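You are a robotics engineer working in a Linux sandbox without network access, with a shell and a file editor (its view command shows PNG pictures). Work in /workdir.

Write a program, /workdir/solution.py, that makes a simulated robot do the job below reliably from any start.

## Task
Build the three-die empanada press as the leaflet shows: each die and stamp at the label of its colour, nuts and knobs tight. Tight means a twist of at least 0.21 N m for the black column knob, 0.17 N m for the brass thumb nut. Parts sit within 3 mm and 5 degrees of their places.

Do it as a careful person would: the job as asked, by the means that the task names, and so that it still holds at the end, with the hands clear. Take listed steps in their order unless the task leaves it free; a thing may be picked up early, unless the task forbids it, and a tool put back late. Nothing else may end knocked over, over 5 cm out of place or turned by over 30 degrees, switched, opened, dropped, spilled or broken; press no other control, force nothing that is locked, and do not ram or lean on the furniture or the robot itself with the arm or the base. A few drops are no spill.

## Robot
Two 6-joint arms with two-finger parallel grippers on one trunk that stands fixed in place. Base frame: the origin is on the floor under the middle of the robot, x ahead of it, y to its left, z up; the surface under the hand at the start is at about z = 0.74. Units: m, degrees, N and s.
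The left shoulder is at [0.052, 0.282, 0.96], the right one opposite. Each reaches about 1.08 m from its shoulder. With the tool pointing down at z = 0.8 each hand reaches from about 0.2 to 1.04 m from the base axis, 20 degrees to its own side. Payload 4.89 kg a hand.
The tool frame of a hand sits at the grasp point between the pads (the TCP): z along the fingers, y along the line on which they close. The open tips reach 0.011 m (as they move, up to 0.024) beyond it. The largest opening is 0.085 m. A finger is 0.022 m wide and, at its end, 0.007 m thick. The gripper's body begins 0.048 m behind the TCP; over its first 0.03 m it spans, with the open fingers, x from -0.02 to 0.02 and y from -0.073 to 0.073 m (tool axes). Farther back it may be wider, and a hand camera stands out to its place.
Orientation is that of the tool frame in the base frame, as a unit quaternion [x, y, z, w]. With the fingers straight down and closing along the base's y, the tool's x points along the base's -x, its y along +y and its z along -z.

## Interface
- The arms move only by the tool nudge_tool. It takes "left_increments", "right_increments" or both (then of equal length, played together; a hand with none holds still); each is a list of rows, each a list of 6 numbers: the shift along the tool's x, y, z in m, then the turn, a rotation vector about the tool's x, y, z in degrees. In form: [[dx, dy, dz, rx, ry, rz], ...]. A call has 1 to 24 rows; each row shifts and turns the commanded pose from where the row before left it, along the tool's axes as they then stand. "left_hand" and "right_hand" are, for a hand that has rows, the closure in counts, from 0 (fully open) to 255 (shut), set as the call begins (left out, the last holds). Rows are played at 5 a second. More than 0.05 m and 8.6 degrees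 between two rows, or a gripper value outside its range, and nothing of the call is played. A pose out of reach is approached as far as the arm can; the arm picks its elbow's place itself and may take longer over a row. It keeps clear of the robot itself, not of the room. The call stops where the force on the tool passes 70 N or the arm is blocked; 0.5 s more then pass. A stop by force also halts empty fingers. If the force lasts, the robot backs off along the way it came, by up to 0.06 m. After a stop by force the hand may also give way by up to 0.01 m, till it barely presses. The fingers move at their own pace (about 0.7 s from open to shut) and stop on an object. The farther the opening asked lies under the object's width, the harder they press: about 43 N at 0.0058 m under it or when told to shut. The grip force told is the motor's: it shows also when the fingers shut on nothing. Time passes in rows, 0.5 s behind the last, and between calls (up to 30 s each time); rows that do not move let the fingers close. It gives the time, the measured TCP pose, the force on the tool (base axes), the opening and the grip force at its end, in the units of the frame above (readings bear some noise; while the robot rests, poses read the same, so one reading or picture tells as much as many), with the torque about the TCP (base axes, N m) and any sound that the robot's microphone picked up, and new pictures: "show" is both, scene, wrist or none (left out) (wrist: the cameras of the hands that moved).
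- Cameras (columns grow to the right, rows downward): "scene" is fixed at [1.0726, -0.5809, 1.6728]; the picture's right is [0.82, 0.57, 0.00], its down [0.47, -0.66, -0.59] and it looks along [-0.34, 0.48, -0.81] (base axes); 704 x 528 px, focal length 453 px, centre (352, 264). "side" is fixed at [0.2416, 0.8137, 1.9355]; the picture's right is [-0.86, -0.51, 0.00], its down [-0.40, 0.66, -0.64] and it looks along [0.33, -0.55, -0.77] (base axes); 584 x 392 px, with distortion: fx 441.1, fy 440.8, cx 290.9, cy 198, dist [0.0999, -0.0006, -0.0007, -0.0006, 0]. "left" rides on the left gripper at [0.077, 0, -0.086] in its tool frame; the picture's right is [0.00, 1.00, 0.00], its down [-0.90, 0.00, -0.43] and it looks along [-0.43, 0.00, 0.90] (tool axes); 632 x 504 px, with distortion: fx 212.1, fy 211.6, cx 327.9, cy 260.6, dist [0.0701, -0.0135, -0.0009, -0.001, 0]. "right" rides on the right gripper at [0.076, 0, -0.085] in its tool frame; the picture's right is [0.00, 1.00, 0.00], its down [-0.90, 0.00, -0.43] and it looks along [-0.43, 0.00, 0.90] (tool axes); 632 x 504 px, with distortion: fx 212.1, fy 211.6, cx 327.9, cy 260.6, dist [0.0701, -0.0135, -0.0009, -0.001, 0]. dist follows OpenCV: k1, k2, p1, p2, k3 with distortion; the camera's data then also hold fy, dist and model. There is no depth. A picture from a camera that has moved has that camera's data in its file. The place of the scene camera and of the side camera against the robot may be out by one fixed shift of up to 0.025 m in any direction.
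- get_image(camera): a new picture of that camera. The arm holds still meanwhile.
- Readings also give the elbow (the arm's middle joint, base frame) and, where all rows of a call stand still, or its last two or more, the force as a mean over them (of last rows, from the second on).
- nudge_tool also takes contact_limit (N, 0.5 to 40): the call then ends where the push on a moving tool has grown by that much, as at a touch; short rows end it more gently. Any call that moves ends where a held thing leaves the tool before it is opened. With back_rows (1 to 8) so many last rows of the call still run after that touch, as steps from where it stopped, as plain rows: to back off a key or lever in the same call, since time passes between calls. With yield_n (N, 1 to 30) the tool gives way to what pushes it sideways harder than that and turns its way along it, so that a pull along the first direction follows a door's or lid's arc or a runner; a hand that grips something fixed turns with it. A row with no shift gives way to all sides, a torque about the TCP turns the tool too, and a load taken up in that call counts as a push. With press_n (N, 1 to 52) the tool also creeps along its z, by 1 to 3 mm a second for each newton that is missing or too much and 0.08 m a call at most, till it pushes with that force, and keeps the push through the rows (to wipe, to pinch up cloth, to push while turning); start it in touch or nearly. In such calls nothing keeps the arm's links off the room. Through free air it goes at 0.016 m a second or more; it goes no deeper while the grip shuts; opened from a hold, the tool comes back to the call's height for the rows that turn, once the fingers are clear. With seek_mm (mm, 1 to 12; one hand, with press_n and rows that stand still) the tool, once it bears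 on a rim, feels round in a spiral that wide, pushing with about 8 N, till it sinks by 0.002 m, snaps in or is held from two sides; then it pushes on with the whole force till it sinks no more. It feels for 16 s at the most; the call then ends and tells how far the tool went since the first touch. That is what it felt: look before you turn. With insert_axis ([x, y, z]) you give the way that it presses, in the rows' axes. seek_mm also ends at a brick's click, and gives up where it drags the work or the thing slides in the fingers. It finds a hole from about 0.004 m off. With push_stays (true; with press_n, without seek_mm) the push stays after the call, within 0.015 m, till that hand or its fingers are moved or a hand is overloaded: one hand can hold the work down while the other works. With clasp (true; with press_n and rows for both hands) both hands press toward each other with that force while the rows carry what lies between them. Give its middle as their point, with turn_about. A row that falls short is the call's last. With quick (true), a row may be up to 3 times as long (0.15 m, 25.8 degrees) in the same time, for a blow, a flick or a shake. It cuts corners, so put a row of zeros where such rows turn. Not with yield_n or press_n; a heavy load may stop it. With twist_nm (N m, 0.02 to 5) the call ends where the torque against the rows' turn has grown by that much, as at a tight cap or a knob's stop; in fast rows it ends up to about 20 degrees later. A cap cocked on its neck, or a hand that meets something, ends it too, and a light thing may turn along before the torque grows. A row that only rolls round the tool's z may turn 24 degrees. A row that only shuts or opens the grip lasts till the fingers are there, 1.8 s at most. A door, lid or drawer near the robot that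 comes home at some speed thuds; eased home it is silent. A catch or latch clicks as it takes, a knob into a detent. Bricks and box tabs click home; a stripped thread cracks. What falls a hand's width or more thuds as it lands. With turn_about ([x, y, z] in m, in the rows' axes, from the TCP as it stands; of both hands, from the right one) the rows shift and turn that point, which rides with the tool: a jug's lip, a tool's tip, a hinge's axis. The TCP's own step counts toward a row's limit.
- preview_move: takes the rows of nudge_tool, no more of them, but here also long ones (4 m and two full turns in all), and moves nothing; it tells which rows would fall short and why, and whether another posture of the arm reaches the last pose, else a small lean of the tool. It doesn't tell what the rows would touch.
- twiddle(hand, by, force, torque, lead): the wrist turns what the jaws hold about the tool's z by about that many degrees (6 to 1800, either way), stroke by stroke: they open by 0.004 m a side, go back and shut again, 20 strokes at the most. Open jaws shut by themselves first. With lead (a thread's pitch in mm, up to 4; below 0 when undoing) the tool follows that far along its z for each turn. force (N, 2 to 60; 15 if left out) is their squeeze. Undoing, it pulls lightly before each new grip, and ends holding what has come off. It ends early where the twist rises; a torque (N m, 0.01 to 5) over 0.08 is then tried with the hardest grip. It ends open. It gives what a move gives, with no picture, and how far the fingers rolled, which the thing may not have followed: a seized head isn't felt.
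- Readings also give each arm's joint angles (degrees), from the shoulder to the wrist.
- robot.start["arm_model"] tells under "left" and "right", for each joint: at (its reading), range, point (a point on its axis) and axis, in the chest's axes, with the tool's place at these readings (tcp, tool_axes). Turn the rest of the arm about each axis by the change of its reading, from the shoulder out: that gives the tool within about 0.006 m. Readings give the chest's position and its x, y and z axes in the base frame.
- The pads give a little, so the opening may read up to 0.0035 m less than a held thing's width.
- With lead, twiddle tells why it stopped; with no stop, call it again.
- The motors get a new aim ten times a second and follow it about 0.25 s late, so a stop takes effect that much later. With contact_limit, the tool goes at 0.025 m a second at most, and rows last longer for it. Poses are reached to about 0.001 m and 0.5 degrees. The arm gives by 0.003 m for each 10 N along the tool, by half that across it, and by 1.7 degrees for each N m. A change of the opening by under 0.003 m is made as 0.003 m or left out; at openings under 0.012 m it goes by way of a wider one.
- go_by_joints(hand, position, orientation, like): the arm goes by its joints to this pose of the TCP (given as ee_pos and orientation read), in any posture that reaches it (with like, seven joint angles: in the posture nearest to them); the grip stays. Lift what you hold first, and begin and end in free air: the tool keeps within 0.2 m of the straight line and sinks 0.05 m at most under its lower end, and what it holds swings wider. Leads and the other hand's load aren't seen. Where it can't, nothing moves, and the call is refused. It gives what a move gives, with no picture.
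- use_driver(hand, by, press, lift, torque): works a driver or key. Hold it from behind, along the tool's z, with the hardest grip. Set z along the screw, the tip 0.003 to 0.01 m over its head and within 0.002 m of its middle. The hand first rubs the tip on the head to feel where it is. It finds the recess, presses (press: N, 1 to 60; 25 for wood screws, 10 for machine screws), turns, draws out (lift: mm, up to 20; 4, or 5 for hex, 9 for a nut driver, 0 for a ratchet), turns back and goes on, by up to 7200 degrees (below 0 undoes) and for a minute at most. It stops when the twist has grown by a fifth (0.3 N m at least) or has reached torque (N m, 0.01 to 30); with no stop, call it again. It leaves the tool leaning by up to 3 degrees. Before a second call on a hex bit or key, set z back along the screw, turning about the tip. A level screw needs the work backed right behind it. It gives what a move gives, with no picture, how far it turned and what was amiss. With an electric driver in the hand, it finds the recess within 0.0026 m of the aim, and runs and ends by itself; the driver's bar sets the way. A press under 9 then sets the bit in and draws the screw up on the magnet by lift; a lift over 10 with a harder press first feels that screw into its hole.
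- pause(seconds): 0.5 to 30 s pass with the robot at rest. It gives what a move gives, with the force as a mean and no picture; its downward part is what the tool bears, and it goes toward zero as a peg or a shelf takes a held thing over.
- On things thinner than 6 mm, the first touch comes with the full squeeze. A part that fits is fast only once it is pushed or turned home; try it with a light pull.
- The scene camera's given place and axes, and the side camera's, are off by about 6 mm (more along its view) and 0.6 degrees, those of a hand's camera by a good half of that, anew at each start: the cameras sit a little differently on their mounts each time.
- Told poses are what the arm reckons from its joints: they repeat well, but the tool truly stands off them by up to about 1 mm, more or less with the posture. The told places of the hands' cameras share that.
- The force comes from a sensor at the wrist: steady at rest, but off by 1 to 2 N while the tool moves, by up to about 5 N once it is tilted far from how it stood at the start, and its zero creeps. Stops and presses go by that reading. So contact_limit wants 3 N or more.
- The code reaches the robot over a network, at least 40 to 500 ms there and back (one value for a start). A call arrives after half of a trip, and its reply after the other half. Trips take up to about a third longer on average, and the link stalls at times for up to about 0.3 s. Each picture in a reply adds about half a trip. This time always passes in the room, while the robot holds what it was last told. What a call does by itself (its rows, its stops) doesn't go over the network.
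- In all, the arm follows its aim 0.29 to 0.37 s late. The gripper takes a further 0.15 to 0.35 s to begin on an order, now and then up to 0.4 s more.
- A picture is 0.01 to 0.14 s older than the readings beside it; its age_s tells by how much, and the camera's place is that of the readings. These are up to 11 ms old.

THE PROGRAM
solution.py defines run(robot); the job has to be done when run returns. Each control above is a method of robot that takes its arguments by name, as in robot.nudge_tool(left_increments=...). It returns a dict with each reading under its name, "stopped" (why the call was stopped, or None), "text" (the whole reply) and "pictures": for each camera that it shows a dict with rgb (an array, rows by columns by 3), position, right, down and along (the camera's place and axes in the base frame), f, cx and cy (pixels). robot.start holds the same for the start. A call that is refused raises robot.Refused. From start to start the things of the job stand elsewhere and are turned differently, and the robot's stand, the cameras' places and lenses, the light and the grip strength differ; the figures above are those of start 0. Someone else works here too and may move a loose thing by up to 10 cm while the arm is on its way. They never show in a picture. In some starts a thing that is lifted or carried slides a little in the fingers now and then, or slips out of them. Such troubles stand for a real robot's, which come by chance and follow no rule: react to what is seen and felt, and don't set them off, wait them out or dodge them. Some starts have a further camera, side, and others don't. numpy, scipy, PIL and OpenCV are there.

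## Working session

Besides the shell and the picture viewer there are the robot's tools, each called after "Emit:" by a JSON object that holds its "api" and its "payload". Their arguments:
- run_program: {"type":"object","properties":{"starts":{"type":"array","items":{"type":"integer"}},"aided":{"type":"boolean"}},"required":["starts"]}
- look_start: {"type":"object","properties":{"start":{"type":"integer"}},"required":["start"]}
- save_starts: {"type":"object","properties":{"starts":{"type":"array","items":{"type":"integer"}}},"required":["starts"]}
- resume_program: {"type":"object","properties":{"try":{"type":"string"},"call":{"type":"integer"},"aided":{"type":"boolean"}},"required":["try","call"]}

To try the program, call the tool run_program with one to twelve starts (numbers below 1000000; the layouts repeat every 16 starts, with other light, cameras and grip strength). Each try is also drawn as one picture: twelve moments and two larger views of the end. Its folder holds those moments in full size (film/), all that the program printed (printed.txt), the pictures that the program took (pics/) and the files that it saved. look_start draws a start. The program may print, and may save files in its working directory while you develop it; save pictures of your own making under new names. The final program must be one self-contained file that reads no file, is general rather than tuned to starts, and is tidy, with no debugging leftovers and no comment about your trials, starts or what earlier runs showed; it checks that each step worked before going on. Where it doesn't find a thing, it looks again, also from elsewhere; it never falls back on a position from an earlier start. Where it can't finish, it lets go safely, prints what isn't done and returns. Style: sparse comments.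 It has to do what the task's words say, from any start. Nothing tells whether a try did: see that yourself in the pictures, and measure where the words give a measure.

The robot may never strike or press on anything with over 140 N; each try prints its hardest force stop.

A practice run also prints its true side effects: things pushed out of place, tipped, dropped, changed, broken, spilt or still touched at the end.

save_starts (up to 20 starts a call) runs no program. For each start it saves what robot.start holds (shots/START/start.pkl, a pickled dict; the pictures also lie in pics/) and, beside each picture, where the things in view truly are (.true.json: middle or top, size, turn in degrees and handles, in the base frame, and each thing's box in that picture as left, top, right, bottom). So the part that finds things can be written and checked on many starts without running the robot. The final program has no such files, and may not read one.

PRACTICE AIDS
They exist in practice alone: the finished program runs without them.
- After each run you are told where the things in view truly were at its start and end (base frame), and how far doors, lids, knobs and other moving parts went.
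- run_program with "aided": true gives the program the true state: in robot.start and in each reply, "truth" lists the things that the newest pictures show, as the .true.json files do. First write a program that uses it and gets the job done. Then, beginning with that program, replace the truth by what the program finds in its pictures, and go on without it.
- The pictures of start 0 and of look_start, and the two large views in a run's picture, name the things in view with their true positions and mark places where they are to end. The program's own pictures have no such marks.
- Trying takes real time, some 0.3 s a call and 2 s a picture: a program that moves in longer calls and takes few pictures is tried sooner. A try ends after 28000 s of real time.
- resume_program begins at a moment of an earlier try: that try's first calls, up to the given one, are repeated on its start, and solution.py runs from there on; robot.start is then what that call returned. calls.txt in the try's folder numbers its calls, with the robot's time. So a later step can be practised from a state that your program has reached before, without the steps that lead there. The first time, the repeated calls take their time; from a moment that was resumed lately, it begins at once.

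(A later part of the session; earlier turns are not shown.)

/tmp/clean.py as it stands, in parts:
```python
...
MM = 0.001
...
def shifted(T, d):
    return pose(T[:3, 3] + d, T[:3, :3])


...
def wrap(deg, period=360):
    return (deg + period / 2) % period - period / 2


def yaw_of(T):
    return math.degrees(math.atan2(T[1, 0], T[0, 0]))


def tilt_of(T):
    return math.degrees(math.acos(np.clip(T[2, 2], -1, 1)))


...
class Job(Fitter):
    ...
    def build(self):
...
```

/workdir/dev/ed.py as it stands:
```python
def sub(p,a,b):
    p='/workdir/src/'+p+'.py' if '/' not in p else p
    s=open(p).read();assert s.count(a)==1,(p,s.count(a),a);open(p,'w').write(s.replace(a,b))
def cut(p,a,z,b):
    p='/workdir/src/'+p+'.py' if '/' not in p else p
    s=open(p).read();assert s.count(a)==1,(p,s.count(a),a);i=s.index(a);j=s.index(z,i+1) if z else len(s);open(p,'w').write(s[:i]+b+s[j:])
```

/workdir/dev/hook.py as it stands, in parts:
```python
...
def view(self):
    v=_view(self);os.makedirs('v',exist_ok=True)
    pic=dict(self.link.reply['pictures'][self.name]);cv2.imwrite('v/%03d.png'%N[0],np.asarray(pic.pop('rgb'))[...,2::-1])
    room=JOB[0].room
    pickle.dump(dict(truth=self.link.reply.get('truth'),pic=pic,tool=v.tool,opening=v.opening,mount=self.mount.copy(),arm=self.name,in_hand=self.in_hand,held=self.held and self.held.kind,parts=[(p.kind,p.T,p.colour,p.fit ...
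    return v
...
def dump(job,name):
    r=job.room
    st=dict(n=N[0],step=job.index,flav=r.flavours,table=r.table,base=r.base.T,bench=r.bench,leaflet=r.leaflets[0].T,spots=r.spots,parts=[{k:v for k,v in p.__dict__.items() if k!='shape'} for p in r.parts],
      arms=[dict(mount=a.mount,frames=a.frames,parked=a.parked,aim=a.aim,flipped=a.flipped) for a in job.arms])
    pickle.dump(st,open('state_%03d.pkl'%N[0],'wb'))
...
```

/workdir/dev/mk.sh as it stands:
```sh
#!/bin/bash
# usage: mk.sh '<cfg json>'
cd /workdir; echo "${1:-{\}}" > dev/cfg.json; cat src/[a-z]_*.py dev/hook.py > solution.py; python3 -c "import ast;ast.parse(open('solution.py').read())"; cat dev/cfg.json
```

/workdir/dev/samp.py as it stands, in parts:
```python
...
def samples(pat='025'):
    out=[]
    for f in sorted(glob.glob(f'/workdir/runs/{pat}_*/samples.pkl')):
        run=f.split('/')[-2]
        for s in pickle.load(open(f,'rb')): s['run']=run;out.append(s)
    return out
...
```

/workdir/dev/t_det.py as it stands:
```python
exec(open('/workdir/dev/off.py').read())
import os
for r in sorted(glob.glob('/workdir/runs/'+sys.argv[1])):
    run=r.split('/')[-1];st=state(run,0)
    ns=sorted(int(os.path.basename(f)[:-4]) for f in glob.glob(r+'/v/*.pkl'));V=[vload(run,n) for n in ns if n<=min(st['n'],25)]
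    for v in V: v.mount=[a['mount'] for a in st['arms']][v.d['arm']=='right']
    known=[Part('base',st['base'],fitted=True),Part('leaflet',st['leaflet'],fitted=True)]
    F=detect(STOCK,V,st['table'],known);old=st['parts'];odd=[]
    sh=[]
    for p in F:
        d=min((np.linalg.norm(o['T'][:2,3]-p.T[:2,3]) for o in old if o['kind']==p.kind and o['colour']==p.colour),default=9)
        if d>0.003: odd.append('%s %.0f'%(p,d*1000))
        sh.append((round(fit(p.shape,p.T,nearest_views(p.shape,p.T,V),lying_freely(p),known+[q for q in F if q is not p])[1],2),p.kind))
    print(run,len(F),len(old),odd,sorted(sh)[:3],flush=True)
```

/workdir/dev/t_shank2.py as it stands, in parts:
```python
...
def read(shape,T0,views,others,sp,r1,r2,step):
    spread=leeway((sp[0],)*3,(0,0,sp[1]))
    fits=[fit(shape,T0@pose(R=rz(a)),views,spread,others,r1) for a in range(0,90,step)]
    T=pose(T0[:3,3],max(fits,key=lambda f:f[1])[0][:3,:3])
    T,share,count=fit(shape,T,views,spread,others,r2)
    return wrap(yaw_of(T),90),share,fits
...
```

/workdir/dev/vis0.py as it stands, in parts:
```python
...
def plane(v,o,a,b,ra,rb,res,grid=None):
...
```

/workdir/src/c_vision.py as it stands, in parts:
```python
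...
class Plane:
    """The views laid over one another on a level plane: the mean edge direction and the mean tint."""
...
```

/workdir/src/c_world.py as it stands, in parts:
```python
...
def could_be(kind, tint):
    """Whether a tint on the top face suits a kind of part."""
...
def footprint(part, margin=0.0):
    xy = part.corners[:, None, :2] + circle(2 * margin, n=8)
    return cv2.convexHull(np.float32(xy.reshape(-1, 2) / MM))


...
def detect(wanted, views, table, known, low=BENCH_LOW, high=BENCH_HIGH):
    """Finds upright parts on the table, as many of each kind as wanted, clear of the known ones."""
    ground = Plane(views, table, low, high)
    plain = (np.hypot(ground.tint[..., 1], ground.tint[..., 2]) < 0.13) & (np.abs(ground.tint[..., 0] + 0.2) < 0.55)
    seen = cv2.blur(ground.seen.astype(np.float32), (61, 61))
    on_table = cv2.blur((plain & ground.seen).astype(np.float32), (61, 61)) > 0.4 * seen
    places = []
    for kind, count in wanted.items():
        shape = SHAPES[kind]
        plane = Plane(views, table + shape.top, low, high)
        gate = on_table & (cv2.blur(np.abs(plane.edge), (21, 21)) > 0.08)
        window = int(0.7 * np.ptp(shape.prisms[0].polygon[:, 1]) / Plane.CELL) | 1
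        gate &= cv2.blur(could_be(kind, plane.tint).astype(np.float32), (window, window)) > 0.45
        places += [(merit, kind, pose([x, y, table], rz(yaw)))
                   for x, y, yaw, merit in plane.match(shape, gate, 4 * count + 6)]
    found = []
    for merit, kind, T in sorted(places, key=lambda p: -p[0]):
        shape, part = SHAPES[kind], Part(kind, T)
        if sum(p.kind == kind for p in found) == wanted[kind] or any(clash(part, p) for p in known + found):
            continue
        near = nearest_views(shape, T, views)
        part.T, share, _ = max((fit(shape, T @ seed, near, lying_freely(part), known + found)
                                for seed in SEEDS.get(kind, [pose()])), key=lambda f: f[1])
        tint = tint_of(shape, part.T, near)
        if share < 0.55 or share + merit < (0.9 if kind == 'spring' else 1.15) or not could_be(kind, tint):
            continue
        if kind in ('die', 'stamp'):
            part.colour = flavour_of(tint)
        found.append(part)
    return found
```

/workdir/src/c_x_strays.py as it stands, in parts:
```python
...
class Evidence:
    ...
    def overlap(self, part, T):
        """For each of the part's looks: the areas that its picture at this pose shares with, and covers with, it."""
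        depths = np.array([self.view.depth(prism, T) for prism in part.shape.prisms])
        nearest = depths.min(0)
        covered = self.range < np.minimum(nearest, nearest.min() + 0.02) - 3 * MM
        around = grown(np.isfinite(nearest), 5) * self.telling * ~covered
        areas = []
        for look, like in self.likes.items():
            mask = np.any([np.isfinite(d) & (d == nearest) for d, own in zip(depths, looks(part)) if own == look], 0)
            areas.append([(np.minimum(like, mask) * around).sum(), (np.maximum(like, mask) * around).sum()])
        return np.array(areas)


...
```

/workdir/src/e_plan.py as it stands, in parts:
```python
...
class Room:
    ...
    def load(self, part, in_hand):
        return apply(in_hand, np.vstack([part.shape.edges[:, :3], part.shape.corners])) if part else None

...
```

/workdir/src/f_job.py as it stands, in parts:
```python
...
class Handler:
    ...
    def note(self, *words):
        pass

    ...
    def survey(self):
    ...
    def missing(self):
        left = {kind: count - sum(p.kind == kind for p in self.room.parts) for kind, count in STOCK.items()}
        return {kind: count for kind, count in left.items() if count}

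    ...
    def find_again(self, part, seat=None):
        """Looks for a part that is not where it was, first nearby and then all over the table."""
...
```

```bash
cd /workdir; python3 - <<'E'
exec(open('/workdir/dev/ed.py').read())
sub('c_world',"""    on_table = cv2.blur((plain & ground.seen).astype(np.float32), (61, 61)) > 0.4 * seen
    places = []
""","""    on_table = np.uint8(cv2.blur((plain & ground.seen).astype(np.float32), (61, 61)) > 0.4 * seen)
    for part in known:
        cv2.fillConvexPoly(on_table, np.int32((footprint(part) * MM - ground.low) / Plane.CELL), 0)
    places = []
""")
sub('c_world',"""        gate = on_table & (cv2.blur(np.abs(plane.edge), (21, 21)) > 0.08)
""","""        gate = (on_table > 0) & (cv2.blur(np.abs(plane.edge), (21, 21)) > 0.08)
""")
sub('c_world',"""(0.9 if kind == 'spring' else 1.15) or not could_be(kind, tint):""","""(0.9 if kind in ('spring', 'pad') else 1.15) or not could_be(kind, tint):""")
sub('c_x_strays',"""            areas.append([(np.minimum(like, mask) * around).sum(), (np.maximum(like, mask) * around).sum()])
""","""            like = np.maximum(like, 0.35 * part.shape.white * self.view.glare * mask)
            areas.append([(np.minimum(like, mask) * around).sum(), (np.maximum(like, mask) * around).sum()])
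""")
E
python3 dev/t_clip.py | grep -v edge; python3 dev/t_det.py '032_*'; cat dev/s_drops.py; cat dev/t_id.sh; sed -n 1,40p dev/t_id.py
```

```text
[ 0.9298 -0.0731  0.74  ] -89.4446373666124 ('red', 'yellow', 'green')
[ 0.93068879 -0.06901404  0.74      ] [-0.0027  0.0021 -0.0007 -0.0027 -0.0016  0.0008]
[ 0.93024324 -0.07036592  0.74      ] [ 0.0005  0.0005 -0.0007 -0.0006  0.0027  0.0007]
[[1.159999966621399, 0.5299999713897705], [0.5799999833106995, 0.5299999713897705], [0.5799999833106995, -0.6700000166893005], [1.149999976158142, -0.6700000166893005], [1.159999966621399, -0.6499999761581421]] [ 1.027 -0.199  0.74 ]
19 [('pad', [1.014, 0.201], 98), ('pad', [0.637, 0.214], -103), ('pad', [0.673, 0.395], 17)] {}
18 [('pad', [1.014, 0.201], 98), ('pad', [0.637, 0.214], -103)] {'pad': 1}
032_start72 19 19 [] [(0.73, 'spring'), (0.79, 'nut'), (0.8, 'die')]
032_start73 19 19 [] [(0.58, 'spring'), (0.73, 'platen'), (0.74, 'pad')]
032_start74 19 19 [] [(0.67, 'spring'), (0.72, 'pad'), (0.72, 'platen')]
032_start75 19 19 [] [(0.69, 'spring'), (0.73, 'spring'), (0.76, 'pad')]
032_start76 19 19 [] [(0.73, 'spring'), (0.74, 'spring'), (0.76, 'nut')]
032_start77 19 19 [] [(0.73, 'spring'), (0.77, 'nut'), (0.79, 'spring')]
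032_start78 19 19 [] [(0.77, 'nut'), (0.77, 'spring'), (0.77, 'stamp')]
032_start79 19 19 [] [(0.62, 'pad'), (0.65, 'spring'), (0.68, 'pad')]
032_start80 19 19 [] [(0.77, 'nut'), (0.79, 'die'), (0.79, 'nut')]
032_start81 19 19 [] [(0.65, 'spring'), (0.7, 'spring'), (0.72, 'nut')]
032_start82 19 19 [] [(0.66, 'spring'), (0.76, 'pad'), (0.76, 'platen')]
032_start83 19 19 [] [(0.74, 'pad'), (0.75, 'stamp'), (0.77, 'spring')]
import random
job.survey();job.index=1;dump(job,'s')
room=job.room
seed=int(abs(room.base.T[0,3]*1e7))%100000;rng=np.random.default_rng(seed)
kinds=['spring','stamp','knob','nut','stamp',str(rng.choice(['pad','collar'])),str(rng.choice(['knob','nut'])),str(rng.choice(['die','bar','platen','collar','pad']))]
used=[];samples=[]
for kind in kinds:
  try:
    c=[p for p in room.parts if p.kind==kind and p not in used]
    if not c: continue
    part=c[rng.integers(len(c))];used.append(part)
    takes=list(itertools.islice(room.rated(grips_of(job.arms,GRIPS[kind]),part.T,part,4*MM),8))
    if not takes: continue
    grip=takes[rng.integers(len(takes))][1];arm=grip.arm
    view=job.go(arm,job.viewpoint(part,grip),WIDE,look=True)
    if not job.still_there(part,[view]) and part.lost: continue
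    job.grasp(part,grip)
    mode=rng.choice(['near','any','base'],p=[.4,.3,.3]);tip=rng.choice([0,1],p=[.35,.65])
    for k in range(200):
        xy={'near':part.T[:2,3]+rng.normal(0,0.02,2),'any':room.spots[rng.integers(len(room.spots))],'base':apply(room.base.T,[rng.uniform(-.17,.17),rng.uniform(-.07,.03),0])[:2]}[mode if k<150 else 'near']
        T=pose([*xy,room.table+rng.uniform(0.04,0.11)],part.T[:3,:3])@inverse(arm.in_hand)
        a=rng.uniform(-85,85)*tip*(0.1 if kind=='platen' else 1)
        T=T@pose(R=ry(a))
        if T[2,2]<-0.45 and room.free(arm,T,WIDE,room.others(),0.016,0.022,room.load(part,arm.in_hand)) is not None and room.way(arm,arm.aim,T,arm.opening,part,arm.in_hand): break
    else: T=shifted(arm.aim,UP*0.05)
    try:
        job.go(arm,T)
        arm.held=None;part.T=arm.tool@arm.in_hand;part.lost=True
        arm.move([],opening=WIDE)
    except Dropped: job.note('real slip')
    dropT=part.T.copy();job.link.call('pause',seconds=2)
    centre=part.T[:2,3];sides=sorted(job.arms,key=lambda a:-a.side*centre[1])
    x,y=min(max(centre[0]-0.16,0.55),0.82),centre[1];first=[];tr=[];fv=[]
    for dy in (0,0.13,-0.13):
        v=job.look_from(sides[0],[x,y+dy,0.96],10*sides[0].side,25,180)
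        if v: fv.append(v);first.append(N[0]);tr+=job.link.reply['truth'] if isinstance(job.link.reply['truth'],list) else job.link.reply['truth']['things']
    mine=[t for t in tr if t['name'].split()[-1]==kind and (not part.colour or part.colour in t['name']) and not any(o.kind==kind and np.linalg.norm(apply(o.T,o.shape.centre)[:2]-t['centre'][:2])<0.008 for o in room.others(part))]
    tc=traces(part,fv,room.others(),with_z(room.bench,room.table),centre-0.25,centre+0.25,3);job.note('traces',*[(m,p/MM) for m,p in tc])
    if not mine and tc and kind in('nut','knob'): mine=[dict(centre=list(tc[0][1]),size=None,yaw=0,tilt=None)]
    if not mine:
        job.note('SAMPLE',part,mode,'gone');samples.append(dict(kind=kind,colour=part.colour,drop=dropT,first=first,close=[],truth=None,index=room.parts.index(part)));room.parts.remove(part);continue
    t=min(mine[::-1],key=lambda t:np.linalg.norm(np.array(t['centre'][:2])-centre))
    n0=N[0];job.look_around(np.array(t['centre'])+rng.normal(0,0.003,3),part.shape.radius/2 if part.shape.radius>0.06 else 0)
    close=[int(f[2:5]) for f in sorted(glob.glob('v/*.pkl')) if int(f[2:5])>n0]
    job.note('SAMPLE',part,mode,round(a),'moved %.0f'%(np.linalg.norm(np.array(t['centre'][:2])-centre)/MM),t['centre'],t['size'],t['yaw'],t['tilt'],len(close))
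    samples.append(dict(kind=kind,colour=part.colour,drop=dropT,first=first,close=close,truth=t,index=room.parts.index(part)))
    part.T=pose(np.array(t['centre'])-part.shape.centre,rz(t['yaw']));part.lost=False
  except Failed as e:
    job.note('TROUBLE',kind,e);job.recover()
  pickle.dump(samples,open('samples.pkl','wb'))
export OMP_NUM_THREADS=1 OPENBLAS_NUM_THREADS=1; (python3 t_id.py 0 "$@" >/tmp/d1 2>&1 & python3 t_id.py 1 "$@" >/tmp/d2 2>&1; wait); cat /tmp/d1 /tmp/d2 | grep -v ^ok | sort -k2,2 -k1,1n; cat /tmp/d1 /tmp/d2 | grep ^ok | sort -k2,2 -k4,4n | awk '{a[$2]=a[$2]" "$4} END{for(k in a) print k,a[k]}'
exec(open('samp.py').read())
S=samples();out={};np.random.seed(0)
ks=[k for k,s in enumerate(S) if s['close'] and s['kind']!='platen' and (len(sys.argv)<3 or s['kind'] in sys.argv[2:])]
for k in ks[int(sys.argv[1])::2]:
    s=S[k];t=s['truth']
    t0=time.time();se,first,close=setup(s);c=s['drop'][:2,3]
    sp=se.spots(first,c-0.25,c+0.25,3);tc=np.array(t['centre'])
    r=se.identify(close,tc+np.random.normal(0,0.003,3));out[k]=r
    m,sh,ov,su,T=r[0];alt=[x for x in r if x[-1][:3,2]@T[:3,2]<0.85 and x[-1][:3,2]@T[:3,2]>(-0.85 if s['kind'] in REVERSIBLE else -2)]
    err=np.round((apply(T,se.shape.centre)-tc)/MM).astype(int)
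    ok=t['tilt'] is not None and np.abs(err).max()<=2 and abs(tilt_of(T)-(t['tilt'] if s['kind'] not in REVERSIBLE else min(t['tilt'],180-t['tilt'])))<5 and sp and np.linalg.norm(sp[0][1]-tc)<0.02+se.shape.radius and (not alt or m-alt[0][0]>0.15)
    if ok: print('ok',s['kind'],k,'%.2f'%m);continue
    print('%2d %-6s spots %-18s tilt %4s/%3.0f err %s m %.2f sh %.2f ov %s sunk %.0f'%(k,s['kind'],' '.join('%.2f:%d'%(m,np.linalg.norm(p-tc)/MM) for m,p in sp[:2]),t['tilt'],tilt_of(T),err,m,sh,ov.round(2),su/MM),'| %.0f %.2f'%(tilt_of(alt[0][-1]),alt[0][0]) if alt else '','%.0fs'%(time.time()-t0),flush=True)
pickle.dump(out,open('/tmp/id%s.pkl'%sys.argv[1],'wb'))
```

```bash
cd /workdir; cat > dev/s_glare.py <<'E'
job.survey();job.index=1;dump(job,'s')
room=job.room
job.note('parts',len(room.parts),job.missing())
for part in [p for p in room.parts if p.kind=='pad']:
    T=part.T.copy();part.T=shifted(T,[0.03,-0.06,0])
    try:
        job.find_again(part);job.note('REFOUND',(part.T-T)[:3,3]/MM,wrap(yaw_of(part.T)-yaw_of(T)),tilt_of(part.T))
    except Failed as e:
        job.note('NOT REFOUND',e);part.T,part.lost=T,False
job.build()
E
dev/mk.sh '{"script":"s_glare.py"}'
```

```text
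{"script":"s_glare.py"}
```

Emit:
{"api": "run_program", "payload": {"starts": [93]}}

```text
start 93: the program ran to its end; ended at 2491 s after 562 calls; force stops 0; side effects: dies knob0 on the floor; picture: runs/036_start93/film.png
truly, at the start (base frame, m): red empanada die middle [0.716, 0.122, 0.75], turned 150.0 degrees; ejector pad middle [1.013, 0.201, 0.746], turned 98.0 degrees; red flavour stamp middle [0.681, -0.309, 0.757], turned -100.0 degrees; yellow empanada die middle [0.83, 0.128, 0.75], turned 76.0 degrees; ejector pad middle [0.672, 0.394, 0.746], turned 17.0 degrees; yellow flavour stamp middle [0.759, -0.381, 0.757], turned -86.0 degrees; green empanada die middle [0.862, 0.322, 0.75], turned -68.0 degrees; ejector pad middle [0.637, 0.213, 0.746], turned -101.0 degrees; green flavour stamp middle [0.749, -0.469, 0.757], turned -34.0 degrees; crimping platen middle [0.652, -0.105, 0.763], turned -88.0 degrees; blue clamp bar middle [0.759, -0.108, 0.745], turned 84.0 degrees; return spring middle [0.836, 0.025, 0.767], turned 24.0 degrees; stop collar middle [0.778, -0.293, 0.744], turned 82.0 degrees; return spring middle [0.827, 0.434, 0.767], turned 91.0 degrees; stop collar middle [0.644, -0.501, 0.744], turned -176.0 degrees; black column knob middle [0.662, -0.419, 0.751], turned -66.0 degrees
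truly, at the end (base frame, m): red empanada die middle [0.929, 0.01, 0.768], turned -90.0 degrees; red flavour stamp middle [0.681, -0.309, 0.757], turned -100.0 degrees; yellow empanada die middle [0.931, -0.07, 0.768], turned -90.0 degrees; ejector pad middle [0.933, 0.01, 0.773], turned -90.0 degrees; yellow flavour stamp middle [0.759, -0.381, 0.757], turned -86.0 degrees; green empanada die middle [0.93, -0.15, 0.768], turned -90.0 degrees; ejector pad middle [0.934, -0.07, 0.773], turned -90.0 degrees; green flavour stamp middle [0.749, -0.469, 0.757], turned -34.0 degrees; crimping platen middle [0.93, -0.07, 0.831], turned -90.0 degrees; blue clamp bar middle [0.759, -0.108, 0.745], turned 84.0 degrees; return spring middle [0.93, -0.215, 0.785], turned 10.0 degrees; stop collar middle [0.931, 0.075, 0.829], turned 98.0 degrees; return spring middle [0.93, 0.075, 0.785], turned 76.0 degrees; stop collar middle [0.93, -0.215, 0.827], turned -145.0 degrees; black column knob middle [-0.283, -1.061, 0.015], turned -64.0 degrees; brass thumb nut middle [0.814, -0.216, 0.749], turned -89.0 degrees
knob 1: the knob slipped out of the right hand
knob 1: the knob is not in sight
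knob 1: the knob is not in sight
knob 1: the knob is not in sight
knob 1: the knob is not in sight
knob 1: the knob is not in sight
not done: knob 1, knob 2, look at the platen, stamp 1, stamp 2, stamp 3, bar, nut 1, nut 2
```

```bash
cd /workdir; grep -n "parts\|REFOUND\|identify pad\|refit pad\|hold pad\|inspect pad\|TROUBLE" runs/036_start93/log.txt | cut -c1-170 | head -40; awk '/DONE collar 2/{f=1} f' runs/036_start93/log.txt | head -24 | cut -c1-260
```

```text
7:24 77 parts 19 {}
8:33 140 identify pad [1014 202.7 745.6] 5 1.33 [1015 202.1 739.2] 1.95
9:33 140 REFOUND [0.13 0.42 0] -0.09 0.00
10:41 180 identify pad [594.3 372.5 745.6] 5 0.42 [566.3 320.6 754.4] 88.18
11:47 211 identify pad [594.6 6.3 745.6] 5 0.43 [559.1 50.4 758.9] 85.94
12:53 243 identify pad [594.5 66.7 745.6] 5 0.49 [565.8 92.7 739.5] 3.75
13:59 273 identify pad [882.2 12 766.6] 5 0.59 [893.4 8.4 773.5] 85.75
14:65 301 identify pad [843.2 30 801.6] 5 0.50 [904.2 3.9 756.7] 3.85
15:70 330 identify pad [667.2 154 769.6] 5 1.00 [638.9 214.6 741.2] 5.13
16:90 415 identify pad [637.7 213.8 745.6] 5 1.55 [636.6 213.1 739.3] 0.15
17:90 415 REFOUND [-0.7 -1 0] 0.43 0.00
18:101 463 identify pad [594.2 501.7 745.6] 5 0.47 [594.1 503.3 738] 1.56
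19:107 495 identify pad [594.2 111.6 745.6] 5 0.77 [569 180.2 750.4] 22.54
20:113 526 identify pad [594.2 435 745.6] 5 0.65 [657.5 408.9 747.5] 22.25
21:119 557 identify pad [702.7 334.6 769.6] 5 1.09 [670.8 395 739.2] 3.35
22:139 651 identify pad [658 -416 759.6] 5 0.00 [644.4 -484.9 795.9] 22.01
23:145 678 identify pad [889 -5 759.6] 5 0.54 [883.9 9.4 785.7] 89.81
24:145 678 REFOUND [-1.2 -0.3 0] -3.70 0.00
51:190 814 refit pad [0.991 0.133] 3.60 0.94
53:195 827 hold pad [-0.92 -0.3 -0.11] [0.02 0.07 0.09] 0.96 0.96 31
56:201 840 inspect pad [-0.04 0.09 0.69] 0.04 0.13 0.99
59:203 851 refit pad [0.475 -0.521] 0.51 0.91
61:207 862 hold pad [0.63 0.27 -0.76] [-0.01 -0 -0.37] 0.90 0.90 31
64:214 876 inspect pad [0.9 -0.2 -1.2] 0.40 0.24 0.99
67:216 887 refit pad [-0.424 -0.599] -1.28 0.70
70:225 916 refit pad [0.5 -1.3] 1.48 0.92
72:229 927 hold pad [-0.29 0.25 -0.29] [-0.01 0.06 -0.65] 0.93 0.93 31
75:236 940 inspect pad [-1 -0.2 -0.5] 0.31 -0.66 0.99
116:286 1095 TROUBLE knob 1 the knob slipped out of the right hand
124:342 1368 TROUBLE knob 1 the knob is not in sight
131:397 1638 TROUBLE knob 1 the knob is not in sight
138:452 1915 TROUBLE knob 1 the knob is not in sight
145:506 2198 TROUBLE knob 1 the knob is not in sight
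152:561 2482 TROUBLE knob 1 the knob is not in sight
281 1081 DONE collar 2 cpu 172
281 1081 plan knob (right,(0.00,0.00),7,45,180) -30 direct
282 1088 refit knob [-0.097 -0.676] 0.00 0.79
285 1093 grasp knob [0.99 -0.14 -0.49] 31.50 42.20
286    ! stopped in row 6 (right hand): the held thing left the tool; the commanded pose is now the measured one
286 1095 TROUBLE knob 1 the knob slipped out of the right hand
287    ! heard: thud, thud, thud, thud
298 1143 identify knob [676.2 -325 745.6] 5 0.59 [693.9 -334.8 746.2] 46.61
304 1176 identify knob [754.2 -397 745.6] 5 0.47 [763.1 -413.9 745.6] 42.19
310 1208 identify knob [823.2 -379 745.6] 5 0.39 [835.3 -359.6 751.3] 90.66
316 1238 identify knob [662.2 -420 769.6] 5 0.38 [622.6 -395.4 777.3] 27.35
336 1334 identify knob [574 -119 815.6] 5 0.41 [565.5 -96.5 806.2] 45.50
342 1368 identify knob [829 -530 759.6] 5 0.49 [839.1 -533.7 750.6] 63.67
342 1368 TROUBLE knob 1 the knob is not in sight
353 1417 identify knob [676.2 -325 745.6] 5 0.56 [684.6 -311.1 762.7] 173.59
359 1449 identify knob [754.2 -397 745.6] 5 0.63 [761.5 -383.4 761.6] 178.41
365 1480 identify knob [823.2 -379 745.6] 5 0.37 [837.5 -370.9 745.3] 47.28
371 1511 identify knob [662.2 -420 769.6] 5 0.40 [620.9 -398 777.6] 27.29
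391 1606 identify knob [574 -125 815.6] 5 0.39 [566.1 -101.4 808.3] 51.40
397 1638 identify knob [832 -530 759.6] 5 0.51 [839.3 -533.7 750.4] 65.72
397 1638 TROUBLE knob 1 the knob is not in sight
408 1688 identify knob [676.2 -325 745.6] 5 0.52 [668.1 -336.9 744.5] 42.39
414 1721 identify knob [754.2 -397 745.6] 5 0.50 [758 -385.6 754.7] 89.63
420 1752 identify knob [823.2 -379 745.6] 5 0.35 [836.2 -360 750.4] 90.22
```

View /workdir/runs/036_start93/film.png

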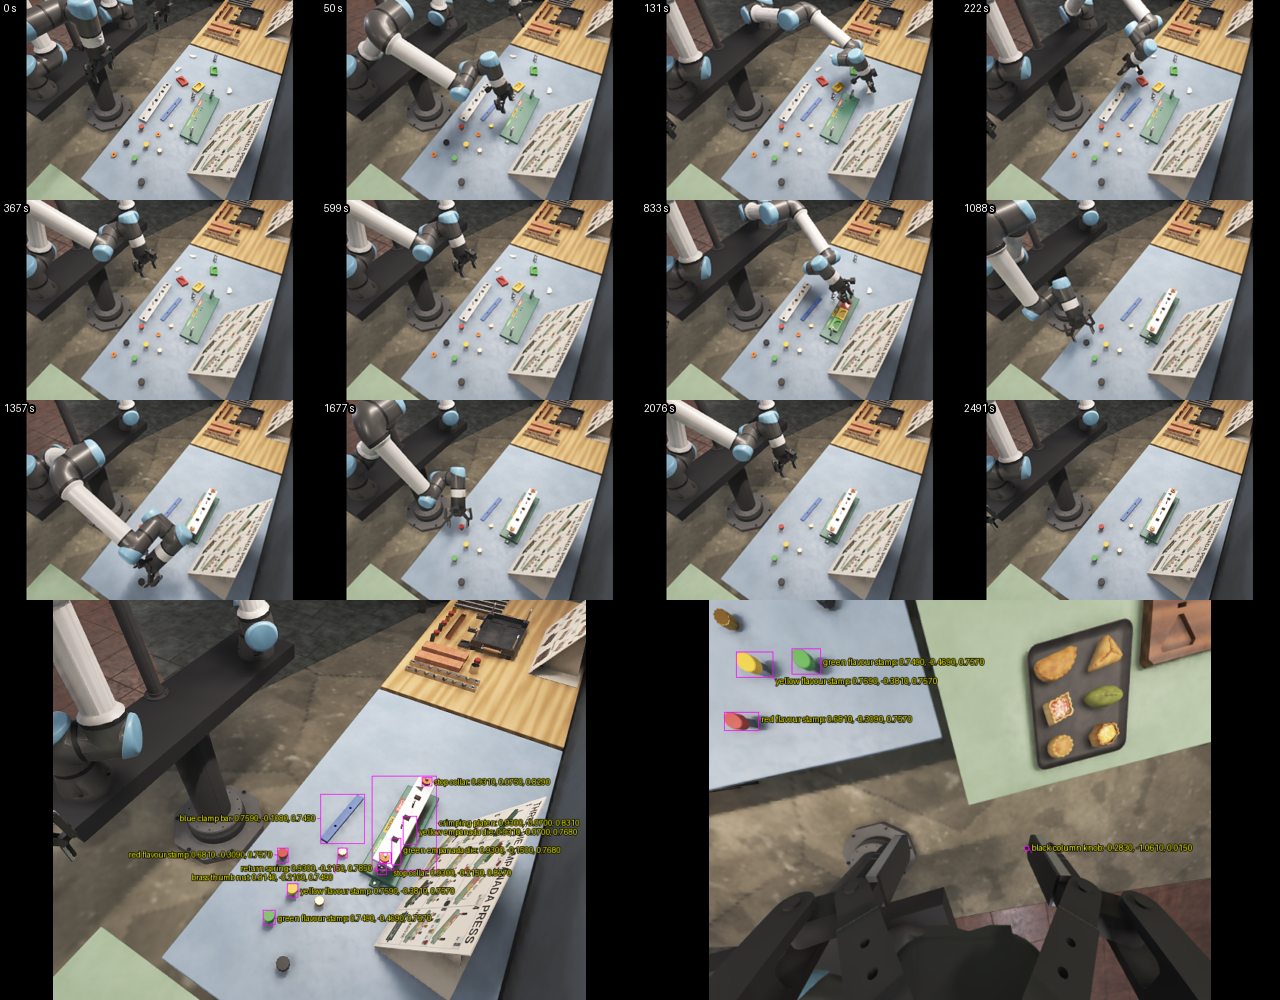

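```bash
cd /workdir; sed -n 1,215p src/e_plan.py
```

```text
# ---------------------------------------------------------------- planning

ALL_ROUND = tuple(range(-180, 180, 15))
# Per kind: where the pads meet (x, y), the height of their lowest corner, the width there (all mm),
# the headings of the hand against the part, and a cost. The platen swings in a grip that is askew,
# and the bar in one that is far from its middle.
GRIPS = {
    'die': [((0, -6), 10, 76, (90, -90), 0), ((0, 0), 6, 48, (0, 180), 0)],
    'pad': [((-1, 5.8), 6, 51.8, (77, -103), 0), ((1, 5.8), 6, 51.8, (103, -77), 0), ((0, 0), 2.5, 26.8, (0, 180), 0)],
    'spring': [((0, 0), 33, 22, ALL_ROUND, 0)],
    'platen': [((x, 0), 22, 5.7, (90 - skew, 90 + skew, skew - 90, -90 - skew), skew ** 2 / 250)
               for x in (-40, 40) for skew in (3, 8, 14, 21, 30)],
    'collar': [((0, 0), 1.5, 26, ALL_ROUND, 0)],
    'knob': [((0, 0), 7, 32, ALL_ROUND, 0)],
    'stamp': [((0, 0), 23.5, 28, ALL_ROUND, 0)],
    'bar': [((x, 0), 1.5, 24, (0, 180), abs(x) / 50) for x in (0, -30, 30, -60, 60)],
    'nut': [((0, 0), 5, 24, ALL_ROUND, 0)],
}
SHALLOW_DIE_GRIP = [((0, -4), 14, 76, (90,), 0)]
# The lean and spin of the hand, and what they cost: the camera sees best from above the part.
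STANCES = ((45, 180, 0), (35, 180, 0.1), (52, 180, 0.5), (22, 180, 0.6), (10, 180, 0.9),
           (0, 0, 1.0), (15, 0, 1.2), (30, 0, 1.5), (47, 0, 2.5))
OUTLOOKS = ((45, 180), (22, 180), (0, 0), (18, 0), (35, 0), (30, 90), (30, -90))
CAMERA = np.array([0.0765, 0, -0.0855])
# The most that a plan may ask of the last joint; the rest of its range is kept for corrections.
ROLL = JOINT_HIGH[6] - 1.5


def pads_at(point, heading, lean, spin, width):
    """The tool pose that has the pads' lowest corner level with the point, and the point between them."""
    R, lying = tool_axes(heading, lean, spin), tool_axes(heading, lean, 0)
    corner = tip_reach(width) * R[:, 2] + 11 * MM * lying[:, 0]
    back = 11 * MM * max(0.0, 1 - lean / 45) ** 2 * rz(heading)[:, 0]
    return pose(np.asarray(point) - back - corner, R)


class Grip:
    """A way for one arm to hold a part: G is the tool's pose in the part's frame."""

    def __init__(self, arm, G, width, cost, family=None, heading=0, spare=7 * MM):
        self.arm, self.G, self.width, self.cost, self.family, self.heading = arm, G, width, cost, family, heading
        self.opening = min(WIDE, width + 2 * spare)


@functools.lru_cache(maxsize=None)
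def stray_grips(kind):
    """Grips from all round the closing line, as (G, width, cost, heading), for a part that may lie any way up."""
    body, grips = SHAPES[kind].prisms[kind == 'platen'], []
    heights = np.linspace(body.z0, body.z1, 21)
    for xy, _, width, headings, extra in GRIPS[kind]:
        line = with_z(np.tile(xy, (len(heights), 1)) * MM, heights)
        for heading, lean in itertools.product(headings, np.arange(-180, 180, 7.5)):
            R = tool_axes(heading, lean, 0)
            for k, depth in itertools.product((10, 4, 16), (7, 3, 0)):
                tips = line[k] + depth * MM * R[:, 2]
                x, _, z = ((line - tips) @ R).T
                touching = np.mean((np.abs(x) < 10 * MM) & (z < -MM)) * (body.z1 - body.z0)
                if touching > 3 * MM:
                    cost = extra + 1.5 * max(0, 1 - touching / 0.012) + (7 - depth) / 30
                    cost += 20 * abs(heights[k] - heights[10])
                    grips.append((pose(tips - tip_reach(width * MM) * R[:, 2], R), width * MM, cost, heading))
    return grips


def grips_of(arms, table, stances=STANCES):
    return [Grip(arm, pads_at(np.r_[xy, z] * MM, heading, lean, spin, width * MM), width * MM, cost + extra,
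                 (arm.name, tuple(np.round(rz(-heading)[:2, :2] @ xy)), z, lean, spin), heading)
            for arm in arms for xy, z, width, headings, extra in table for lean, spin, cost in stances
            for heading in headings]


class Room:
    """What stands where, and which poses and ways are free."""

    def __init__(self, arms):
        self.arms, self.parts, self.base, self.table = arms, [], None, TABLE_Z
        self.bench, self.flavours, self.blocker, self.spots, self.leaflets = None, None, None, [], []

    def others(self, *parts):
        parts += tuple(arm.held for arm in self.arms)
        return [p for p in self.parts + self.leaflets + [self.base] if p and p not in parts and not p.lost]

    def mark_bench(self, bench, leaflet):
        """Lays out spots for regripping, well inside the table's outline."""
        grid = np.mgrid[BENCH_LOW[0]:self.base.T[0, 3]:0.03, BENCH_LOW[1]:BENCH_HIGH[1]:0.03].reshape(2, -1).T
        self.spots = [xy for xy in grid if inside(bench, xy) > 0.06]
        self.bench, self.leaflets = bench, [leaflet]

    def gap(self, balls, parts):
        """The least distance from the balls to these parts and to the leaflet behind the base."""
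        gap = 1.0
        low = (balls[:, :3] - balls[:, 3:]).min(0)
        high = (balls[:, :3] + balls[:, 3:]).max(0)
        for part in parts:
            reach = part.shape.radius + part.shape.height + 0.03
            if (part.T[:3, 3] < low - reach).any() or (part.T[:3, 3] > high + reach).any():
                continue
            points = apply(inverse(part.T), balls[:, :3])
            for prism in part.shape.prisms:
                near = (np.maximum(prism.low - points, points - prism.high).max(1) - balls[:, 3]) < 0.03
                if near.any():
                    gap = min(gap, (prism.distance(points[near]) - balls[near, 3]).min())
        if self.blocker is not None:
            gap = min(gap, (cdist(balls[:, :3], self.blocker[:, :3]) - balls[:, 3:] - self.blocker[:, 3]).min())
        return gap

    def body(self, arm, T, q, opening):
        hand = hand_balls(round(opening / MM))
        return np.c_[apply(T, hand[:, :3]), hand[:, 3]], arm_at(arm.side, q)[1]

    def block_with(self, arm):
        """Makes this arm, as it stands, an obstacle for the other one."""
        hand, links = self.body(arm, arm.aim, arm.read('joint angles'), arm.opening)
        balls = [hand[:3], hand[3::5] + [0, 0, 0, 3 * MM], links]
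        if arm.held:
            balls.append(with_z(apply(arm.aim, self.load(arm.held, arm.in_hand)), 0))
        self.blocker = np.vstack(balls)

    def free(self, arm, T, opening, parts, margin, floor=0.0, load=None):
        """The joint angles for this pose, if the arm and its load keep the margin from the parts there."""
        q = arm.joints(T)
        if q is None:
            return None
        hand, links = self.body(arm, T, q, opening)
        if load is not None:
            hand = np.vstack([hand, np.c_[apply(T, load), np.zeros(len(load))]])
        if any((b[:, 2] - b[:, 3]).min() < self.table + least for b, least in ((hand, floor), (links, 0.012))):
            return None
        return q if self.gap(hand, parts) > margin and self.gap(links, parts) > max(margin, 4 * MM) else None

    def load(self, part, in_hand):
        return apply(in_hand, np.vstack([part.shape.edges[:, :3], part.shape.corners])) if part else None

    def departures(self, arm, opening):
        """The hand's pose and, in case that is at the end of the arm's range, a free one close by that is not."""
        yield arm.aim
        load = self.load(arm.held, arm.in_hand)
        for back, turn, rise in itertools.product((0, 0.015, 0.04), (0, 5, -5, 12, -12), (0.02, 0.05, 0)):
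            T = spun(arm.drawn_in(arm.aim, back, rise), turn, arm.aim[:3, 3])
            q = self.free(arm, T, opening, self.others(), 2 * MM, 0, load) if arm.reaches(T) else None
            if q is not None and abs(q[6]) < 170 and abs(q[6] - arm.read('joint angles')[6]) < 40:
                yield T
                return

    def way(self, arm, start, goal, opening, part=None, in_hand=None):
        """Poses that lead up from the start, across, and down to the goal, as low as is safe."""
        parts, load = self.others(part), self.load(part, in_hand)
        floor = 0.07 if any(p.lost for p in self.parts) else 0.02
        for height in np.arange(min(start[2, 3], goal[2, 3]), 1.13, 0.02):
            a, b = (shifted(T, UP * max(0, height - T[2, 3])) for T in (start, goal))
            qa, qb = (self.free(arm, T, opening, parts, 0.014, floor, load) for T in (a, b))
            if qa is None or qb is None:
                continue
            for path in self.crossings(arm, a, b, qa, qb, part is not None):
                if all(self.free(arm, T, opening, parts, 0.014, floor, load) is not None for T in path):
                    return (between(start, a, 0.025, 8) + [a] + path[(len(path) + 1) % 2::2] + [b]
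                            + between(b, goal, 0.02, 8))
        return None

    def crossings(self, arm, a, b, qa, qb, loaded):
        """Ways from a to b: straight with the load kept level, or else by the joints."""
        turn = b[:3, :3] @ a[:3, :3].T
        if loaded and turn[2, 2] > 0.97:
            for yaw in sorted((yaw_of(turn) + k for k in (-360, 0, 360)), key=abs)[:2]:
                rest = rotvec(rz(-yaw) @ turn)
                n = math.ceil(max(np.linalg.norm((b - a)[:3, 3]) / 0.021, abs(yaw) / 4, 1))
                path = [pose(a[:3, 3] + (b - a)[:3, 3] * f, rz(yaw * f) @ from_rotvec(rest * f) @ a[:3, :3])
                        for f in np.arange(1, n + 1) / n]
                q = [qa] + [arm.joints(T) for T in path]
                if all(j is not None for j in q) and np.abs(np.diff(q, axis=0)).max() < 30:
                    yield path
                    return
        else:
            turning = np.linalg.norm((qb - qa)[[0, 5, 6]]) + abs((qb - qa) @ [0, 1, 0, 1, -1, 0, 0])
            reach = np.linalg.norm((b - a)[:3, 3]) / (0.021 if loaded else 0.03)
            n = math.ceil(max(reach, turning / (4 if loaded else 9), 1))
            yield [arm_at(arm.side, qa + (qb - qa) * k / n)[0] for k in range(1, n + 1)]

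    def rated(self, grips, T, part, margin, lift=0.0, floor=0.0):
        """Those grips that can take or leave the part at this pose, cheapest first, with their cost."""
        parts, options = self.others(part), []
        for grip in grips:
            tool = shifted(T @ grip.G, UP * lift)
            q = grip.arm.joints(tool)
            if q is not None and abs(q[6]) < ROLL and grip.arm.joints(shifted(tool, UP * 0.06)) is not None:
                strain = max(0, 35 - q[3]) / 15 + max(0, abs(q[6]) - 167) / 5 + abs(q[5] - 90) / 90
                options.append((grip.cost + strain, grip, tool))
        for cost, grip, tool in sorted(options, key=lambda o: o[0]):
            if all(self.free(grip.arm, tool, w, parts, margin, floor) is not None for w in (grip.opening, grip.width)):
                yield cost, grip

    def carries(self, part, grip, source, target):
        return self.way(grip.arm, source @ grip.G, target @ grip.G, grip.width, part, inverse(grip.G)) is not None

    def finals(self, part, seat):
        return list(self.rated(grips_of(seat.arms, seat.grips, seat.stances), seat.T, part, 0.4 * MM, seat.release))

    def plan(self, part, seat):
        """A grip for the part, the pose to bring it to, and whether that is its seat or a spot for regripping.
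        None where the part is hemmed in."""
        finals = self.finals(part, seat)
        if not finals:
            raise Failed(f'no hand reaches the place of the {part}')
        table = GRIPS[part.kind] + [g for g in seat.grips if g not in GRIPS[part.kind]]
        takes = list(self.rated(grips_of(self.arms, table), part.T, part,
                                0.4 * MM if part.T[2, 3] > self.table + 0.01 else 4 * MM))
        pairs = []
        for (cost, take), (more, final) in itertools.product(takes, finals):
            twist = final.heading - take.heading
            if take.family == final.family and (not seat.period or twist % seat.period == 0):
                target = seat.T @ pose(R=rz(twist))
                pairs.append((cost + 2 * more + abs(wrap(yaw_of(target) - yaw_of(part.T))) / 150, take, target))
        for _, take, target in sorted(pairs, key=lambda p: p[0])[:40]:
            if self.carries(part, take, part.T, shifted(target, UP * (seat.entry + 6 * MM))):
```

```bash
cd /workdir; cat > /tmp/d.py <<'E'
import pickle,glob,numpy as np
rows=[]
for f in glob.glob('/workdir/runs/*/samples.pkl'):
    for s in pickle.load(open(f,'rb')):
        d=np.linalg.norm(np.array(s['truth']['centre'][:2])-s['drop'][:2,3]) if s['truth'] else 9
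        rows.append((s['drop'][2,3]-0.74,d,s['kind']))
rows.sort()
R=[r for r in rows if r[2] in('knob','nut','stamp','spring','collar')]
for lo,hi in((0,.055),(.055,.075),(.075,.095),(.095,.3)):
    print(lo,hi,sorted(int(r[1]*1000) for r in R if lo<=r[0]<hi))
E
python3 /tmp/d.py; cat dev/dry.py | head -60
```

```text
0 0.055 [4, 11, 19, 60, 65, 70, 85, 107]
0.055 0.075 [6, 10, 17, 19, 25, 29, 31, 47, 48, 50, 61, 82, 99, 103, 197]
0.075 0.095 [0, 0, 0, 1, 1, 2, 2, 12, 16, 25, 28, 29, 40, 50, 51, 56, 59, 59, 69, 69, 71, 75, 83, 90, 101, 162, 185, 228, 234, 242, 417]
0.095 0.3 [0, 0, 1, 1, 1, 1, 29, 35, 46, 54, 63, 72, 86, 95, 104, 156, 205, 259]
exec(open('fake.py').read())
exec(open('off.py').read().split("def mount_tool")[0].split('\n')[0]);src=open('off.py').read();exec(src[src.index('def truth('):src.index('def draw(')])
B=pickle.load(open('bases.pkl','rb'))
LF=pickle.load(open('leaflets.pkl','rb'))
class Dry(Job):
    def survey(self):
        r=self.room;r.base=Part('base',pose([*B[S%16],0.74],rz(-90)));r.base.fitted=True;r.parts=truth(S);r.flavours=FLAVOURS
        rng=np.random.default_rng(S)
        if S>=16:
            for p in r.parts:
                if p.kind!='platen' and p.kind!='bar': p.T=p.T@pose(R=rz(rng.uniform(0,360)))
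        r.mark_bench(np.float32(rectangle(0.7,1.2,*B[S%16])),Part('leaflet',r.base.T@LF.get(S%16,(pose([0,0.1,0]),))[0]@SIDEWAYS,fitted=True))
        for k in('nut','nut','knob'):
            while 1:
                p=Part(k,pose([rng.uniform(B[S%16][0]-0.3,0.95),rng.uniform(-0.45,-0.05),0.74]))
                if not any(clash(p,o,0.03) for o in r.others()): break
            r.parts.append(p)
        r.mark_bench(np.float32(rectangle(0.7,1.2,*B[S%16])),Part('leaflet',r.base.T@LF.get(S%16,(pose([0,0.1,0]),))[0]@SIDEWAYS,fitted=True))
        for a in self.arms: a.frames['base']=r.base.T
    def note(self,*w):
        if w[0]=='right': self.log.append('RIGHT')
        if w[0]=='plan': self.log.append('%s:%s%d/%d%s'%(w[1].kind[:2],w[2][0][0],w[2][3],w[2][4]//180,'' if isinstance(w[4],str) else '*')+('@%d'%w[3] if w[1].kind=='platen' else ''))
    def still_there(self,*a,**k): return True
    def neighbours_stayed(self,*a): return True
    def locate_platen(self,arm,*a): arm.frames['platen']=arm.frames['base']
    def read_shank(self,part):
        arm=self.arms[int(part.T[1,3]<0)]
        for h in(-35,5):
            if not self.look_from(arm,part.T[:3,3]+0.075*UP,h*arm.side,35,0): self.log.append('NOLOOK')
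        part.squared=True
    def screw(self,part,seat,travel,*a):
        g=self.room.stroke(part,shifted(part.T,-UP*travel));self.log.append('[%s%d/%d]'%(g[0].arm.name[0],np.degrees(np.arccos(-g[0].G[2,2])),8*len(g)-8))
        self.go(g[0].arm,shifted(part.T@g[0].G,UP*0.03),g[0].opening);part.T=shifted(part.T,-UP*travel)
    def hand_over(self,part,seat):
        self.log.append('HAND');return Job.hand_over(self,part,seat)
    def check_hold(self,*a): return True
    def sits(self,*a): return True
    def find_again(self,part,seat=None): self.log.append("FIND");part.lost=False
    def grasp(self,part,grip): self.link.robot.width=grip.width;Job.grasp(self,part,grip);self.link.robot.width=0.01
    def done(self,n): pass
Arm.view=lambda s:True
CFG={}
import os
fit=lambda sh,T,*a,**k:(T,1,1)
def feel(self,goal,limit=5,step=0.003,**o):
    self.play(between(self.aim,goal,step,2));return self.held is None and self.opening>0 and False
Arm.feel=feel
_t=Handler.touch
def touch(self,arm,point,doubt=0.003,force=4):
    self.link.robot.width=0
    try: _t(self,arm,point,doubt,force)
    except Failed as e:
        if 'nothing' not in str(e): raise
    return 0
Handler.touch=touch
if __name__=='__main__':
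  for S in map(int,sys.argv[1:]):
    f=Fake(pickle.load(open(f'/workdir/shots/{S%16}/start.pkl','rb')));j=Dry(f);j.log=[];t0=time.time()
    try: j.build()
    except Failed as e: j.log.append('FAIL '+str(e))
```

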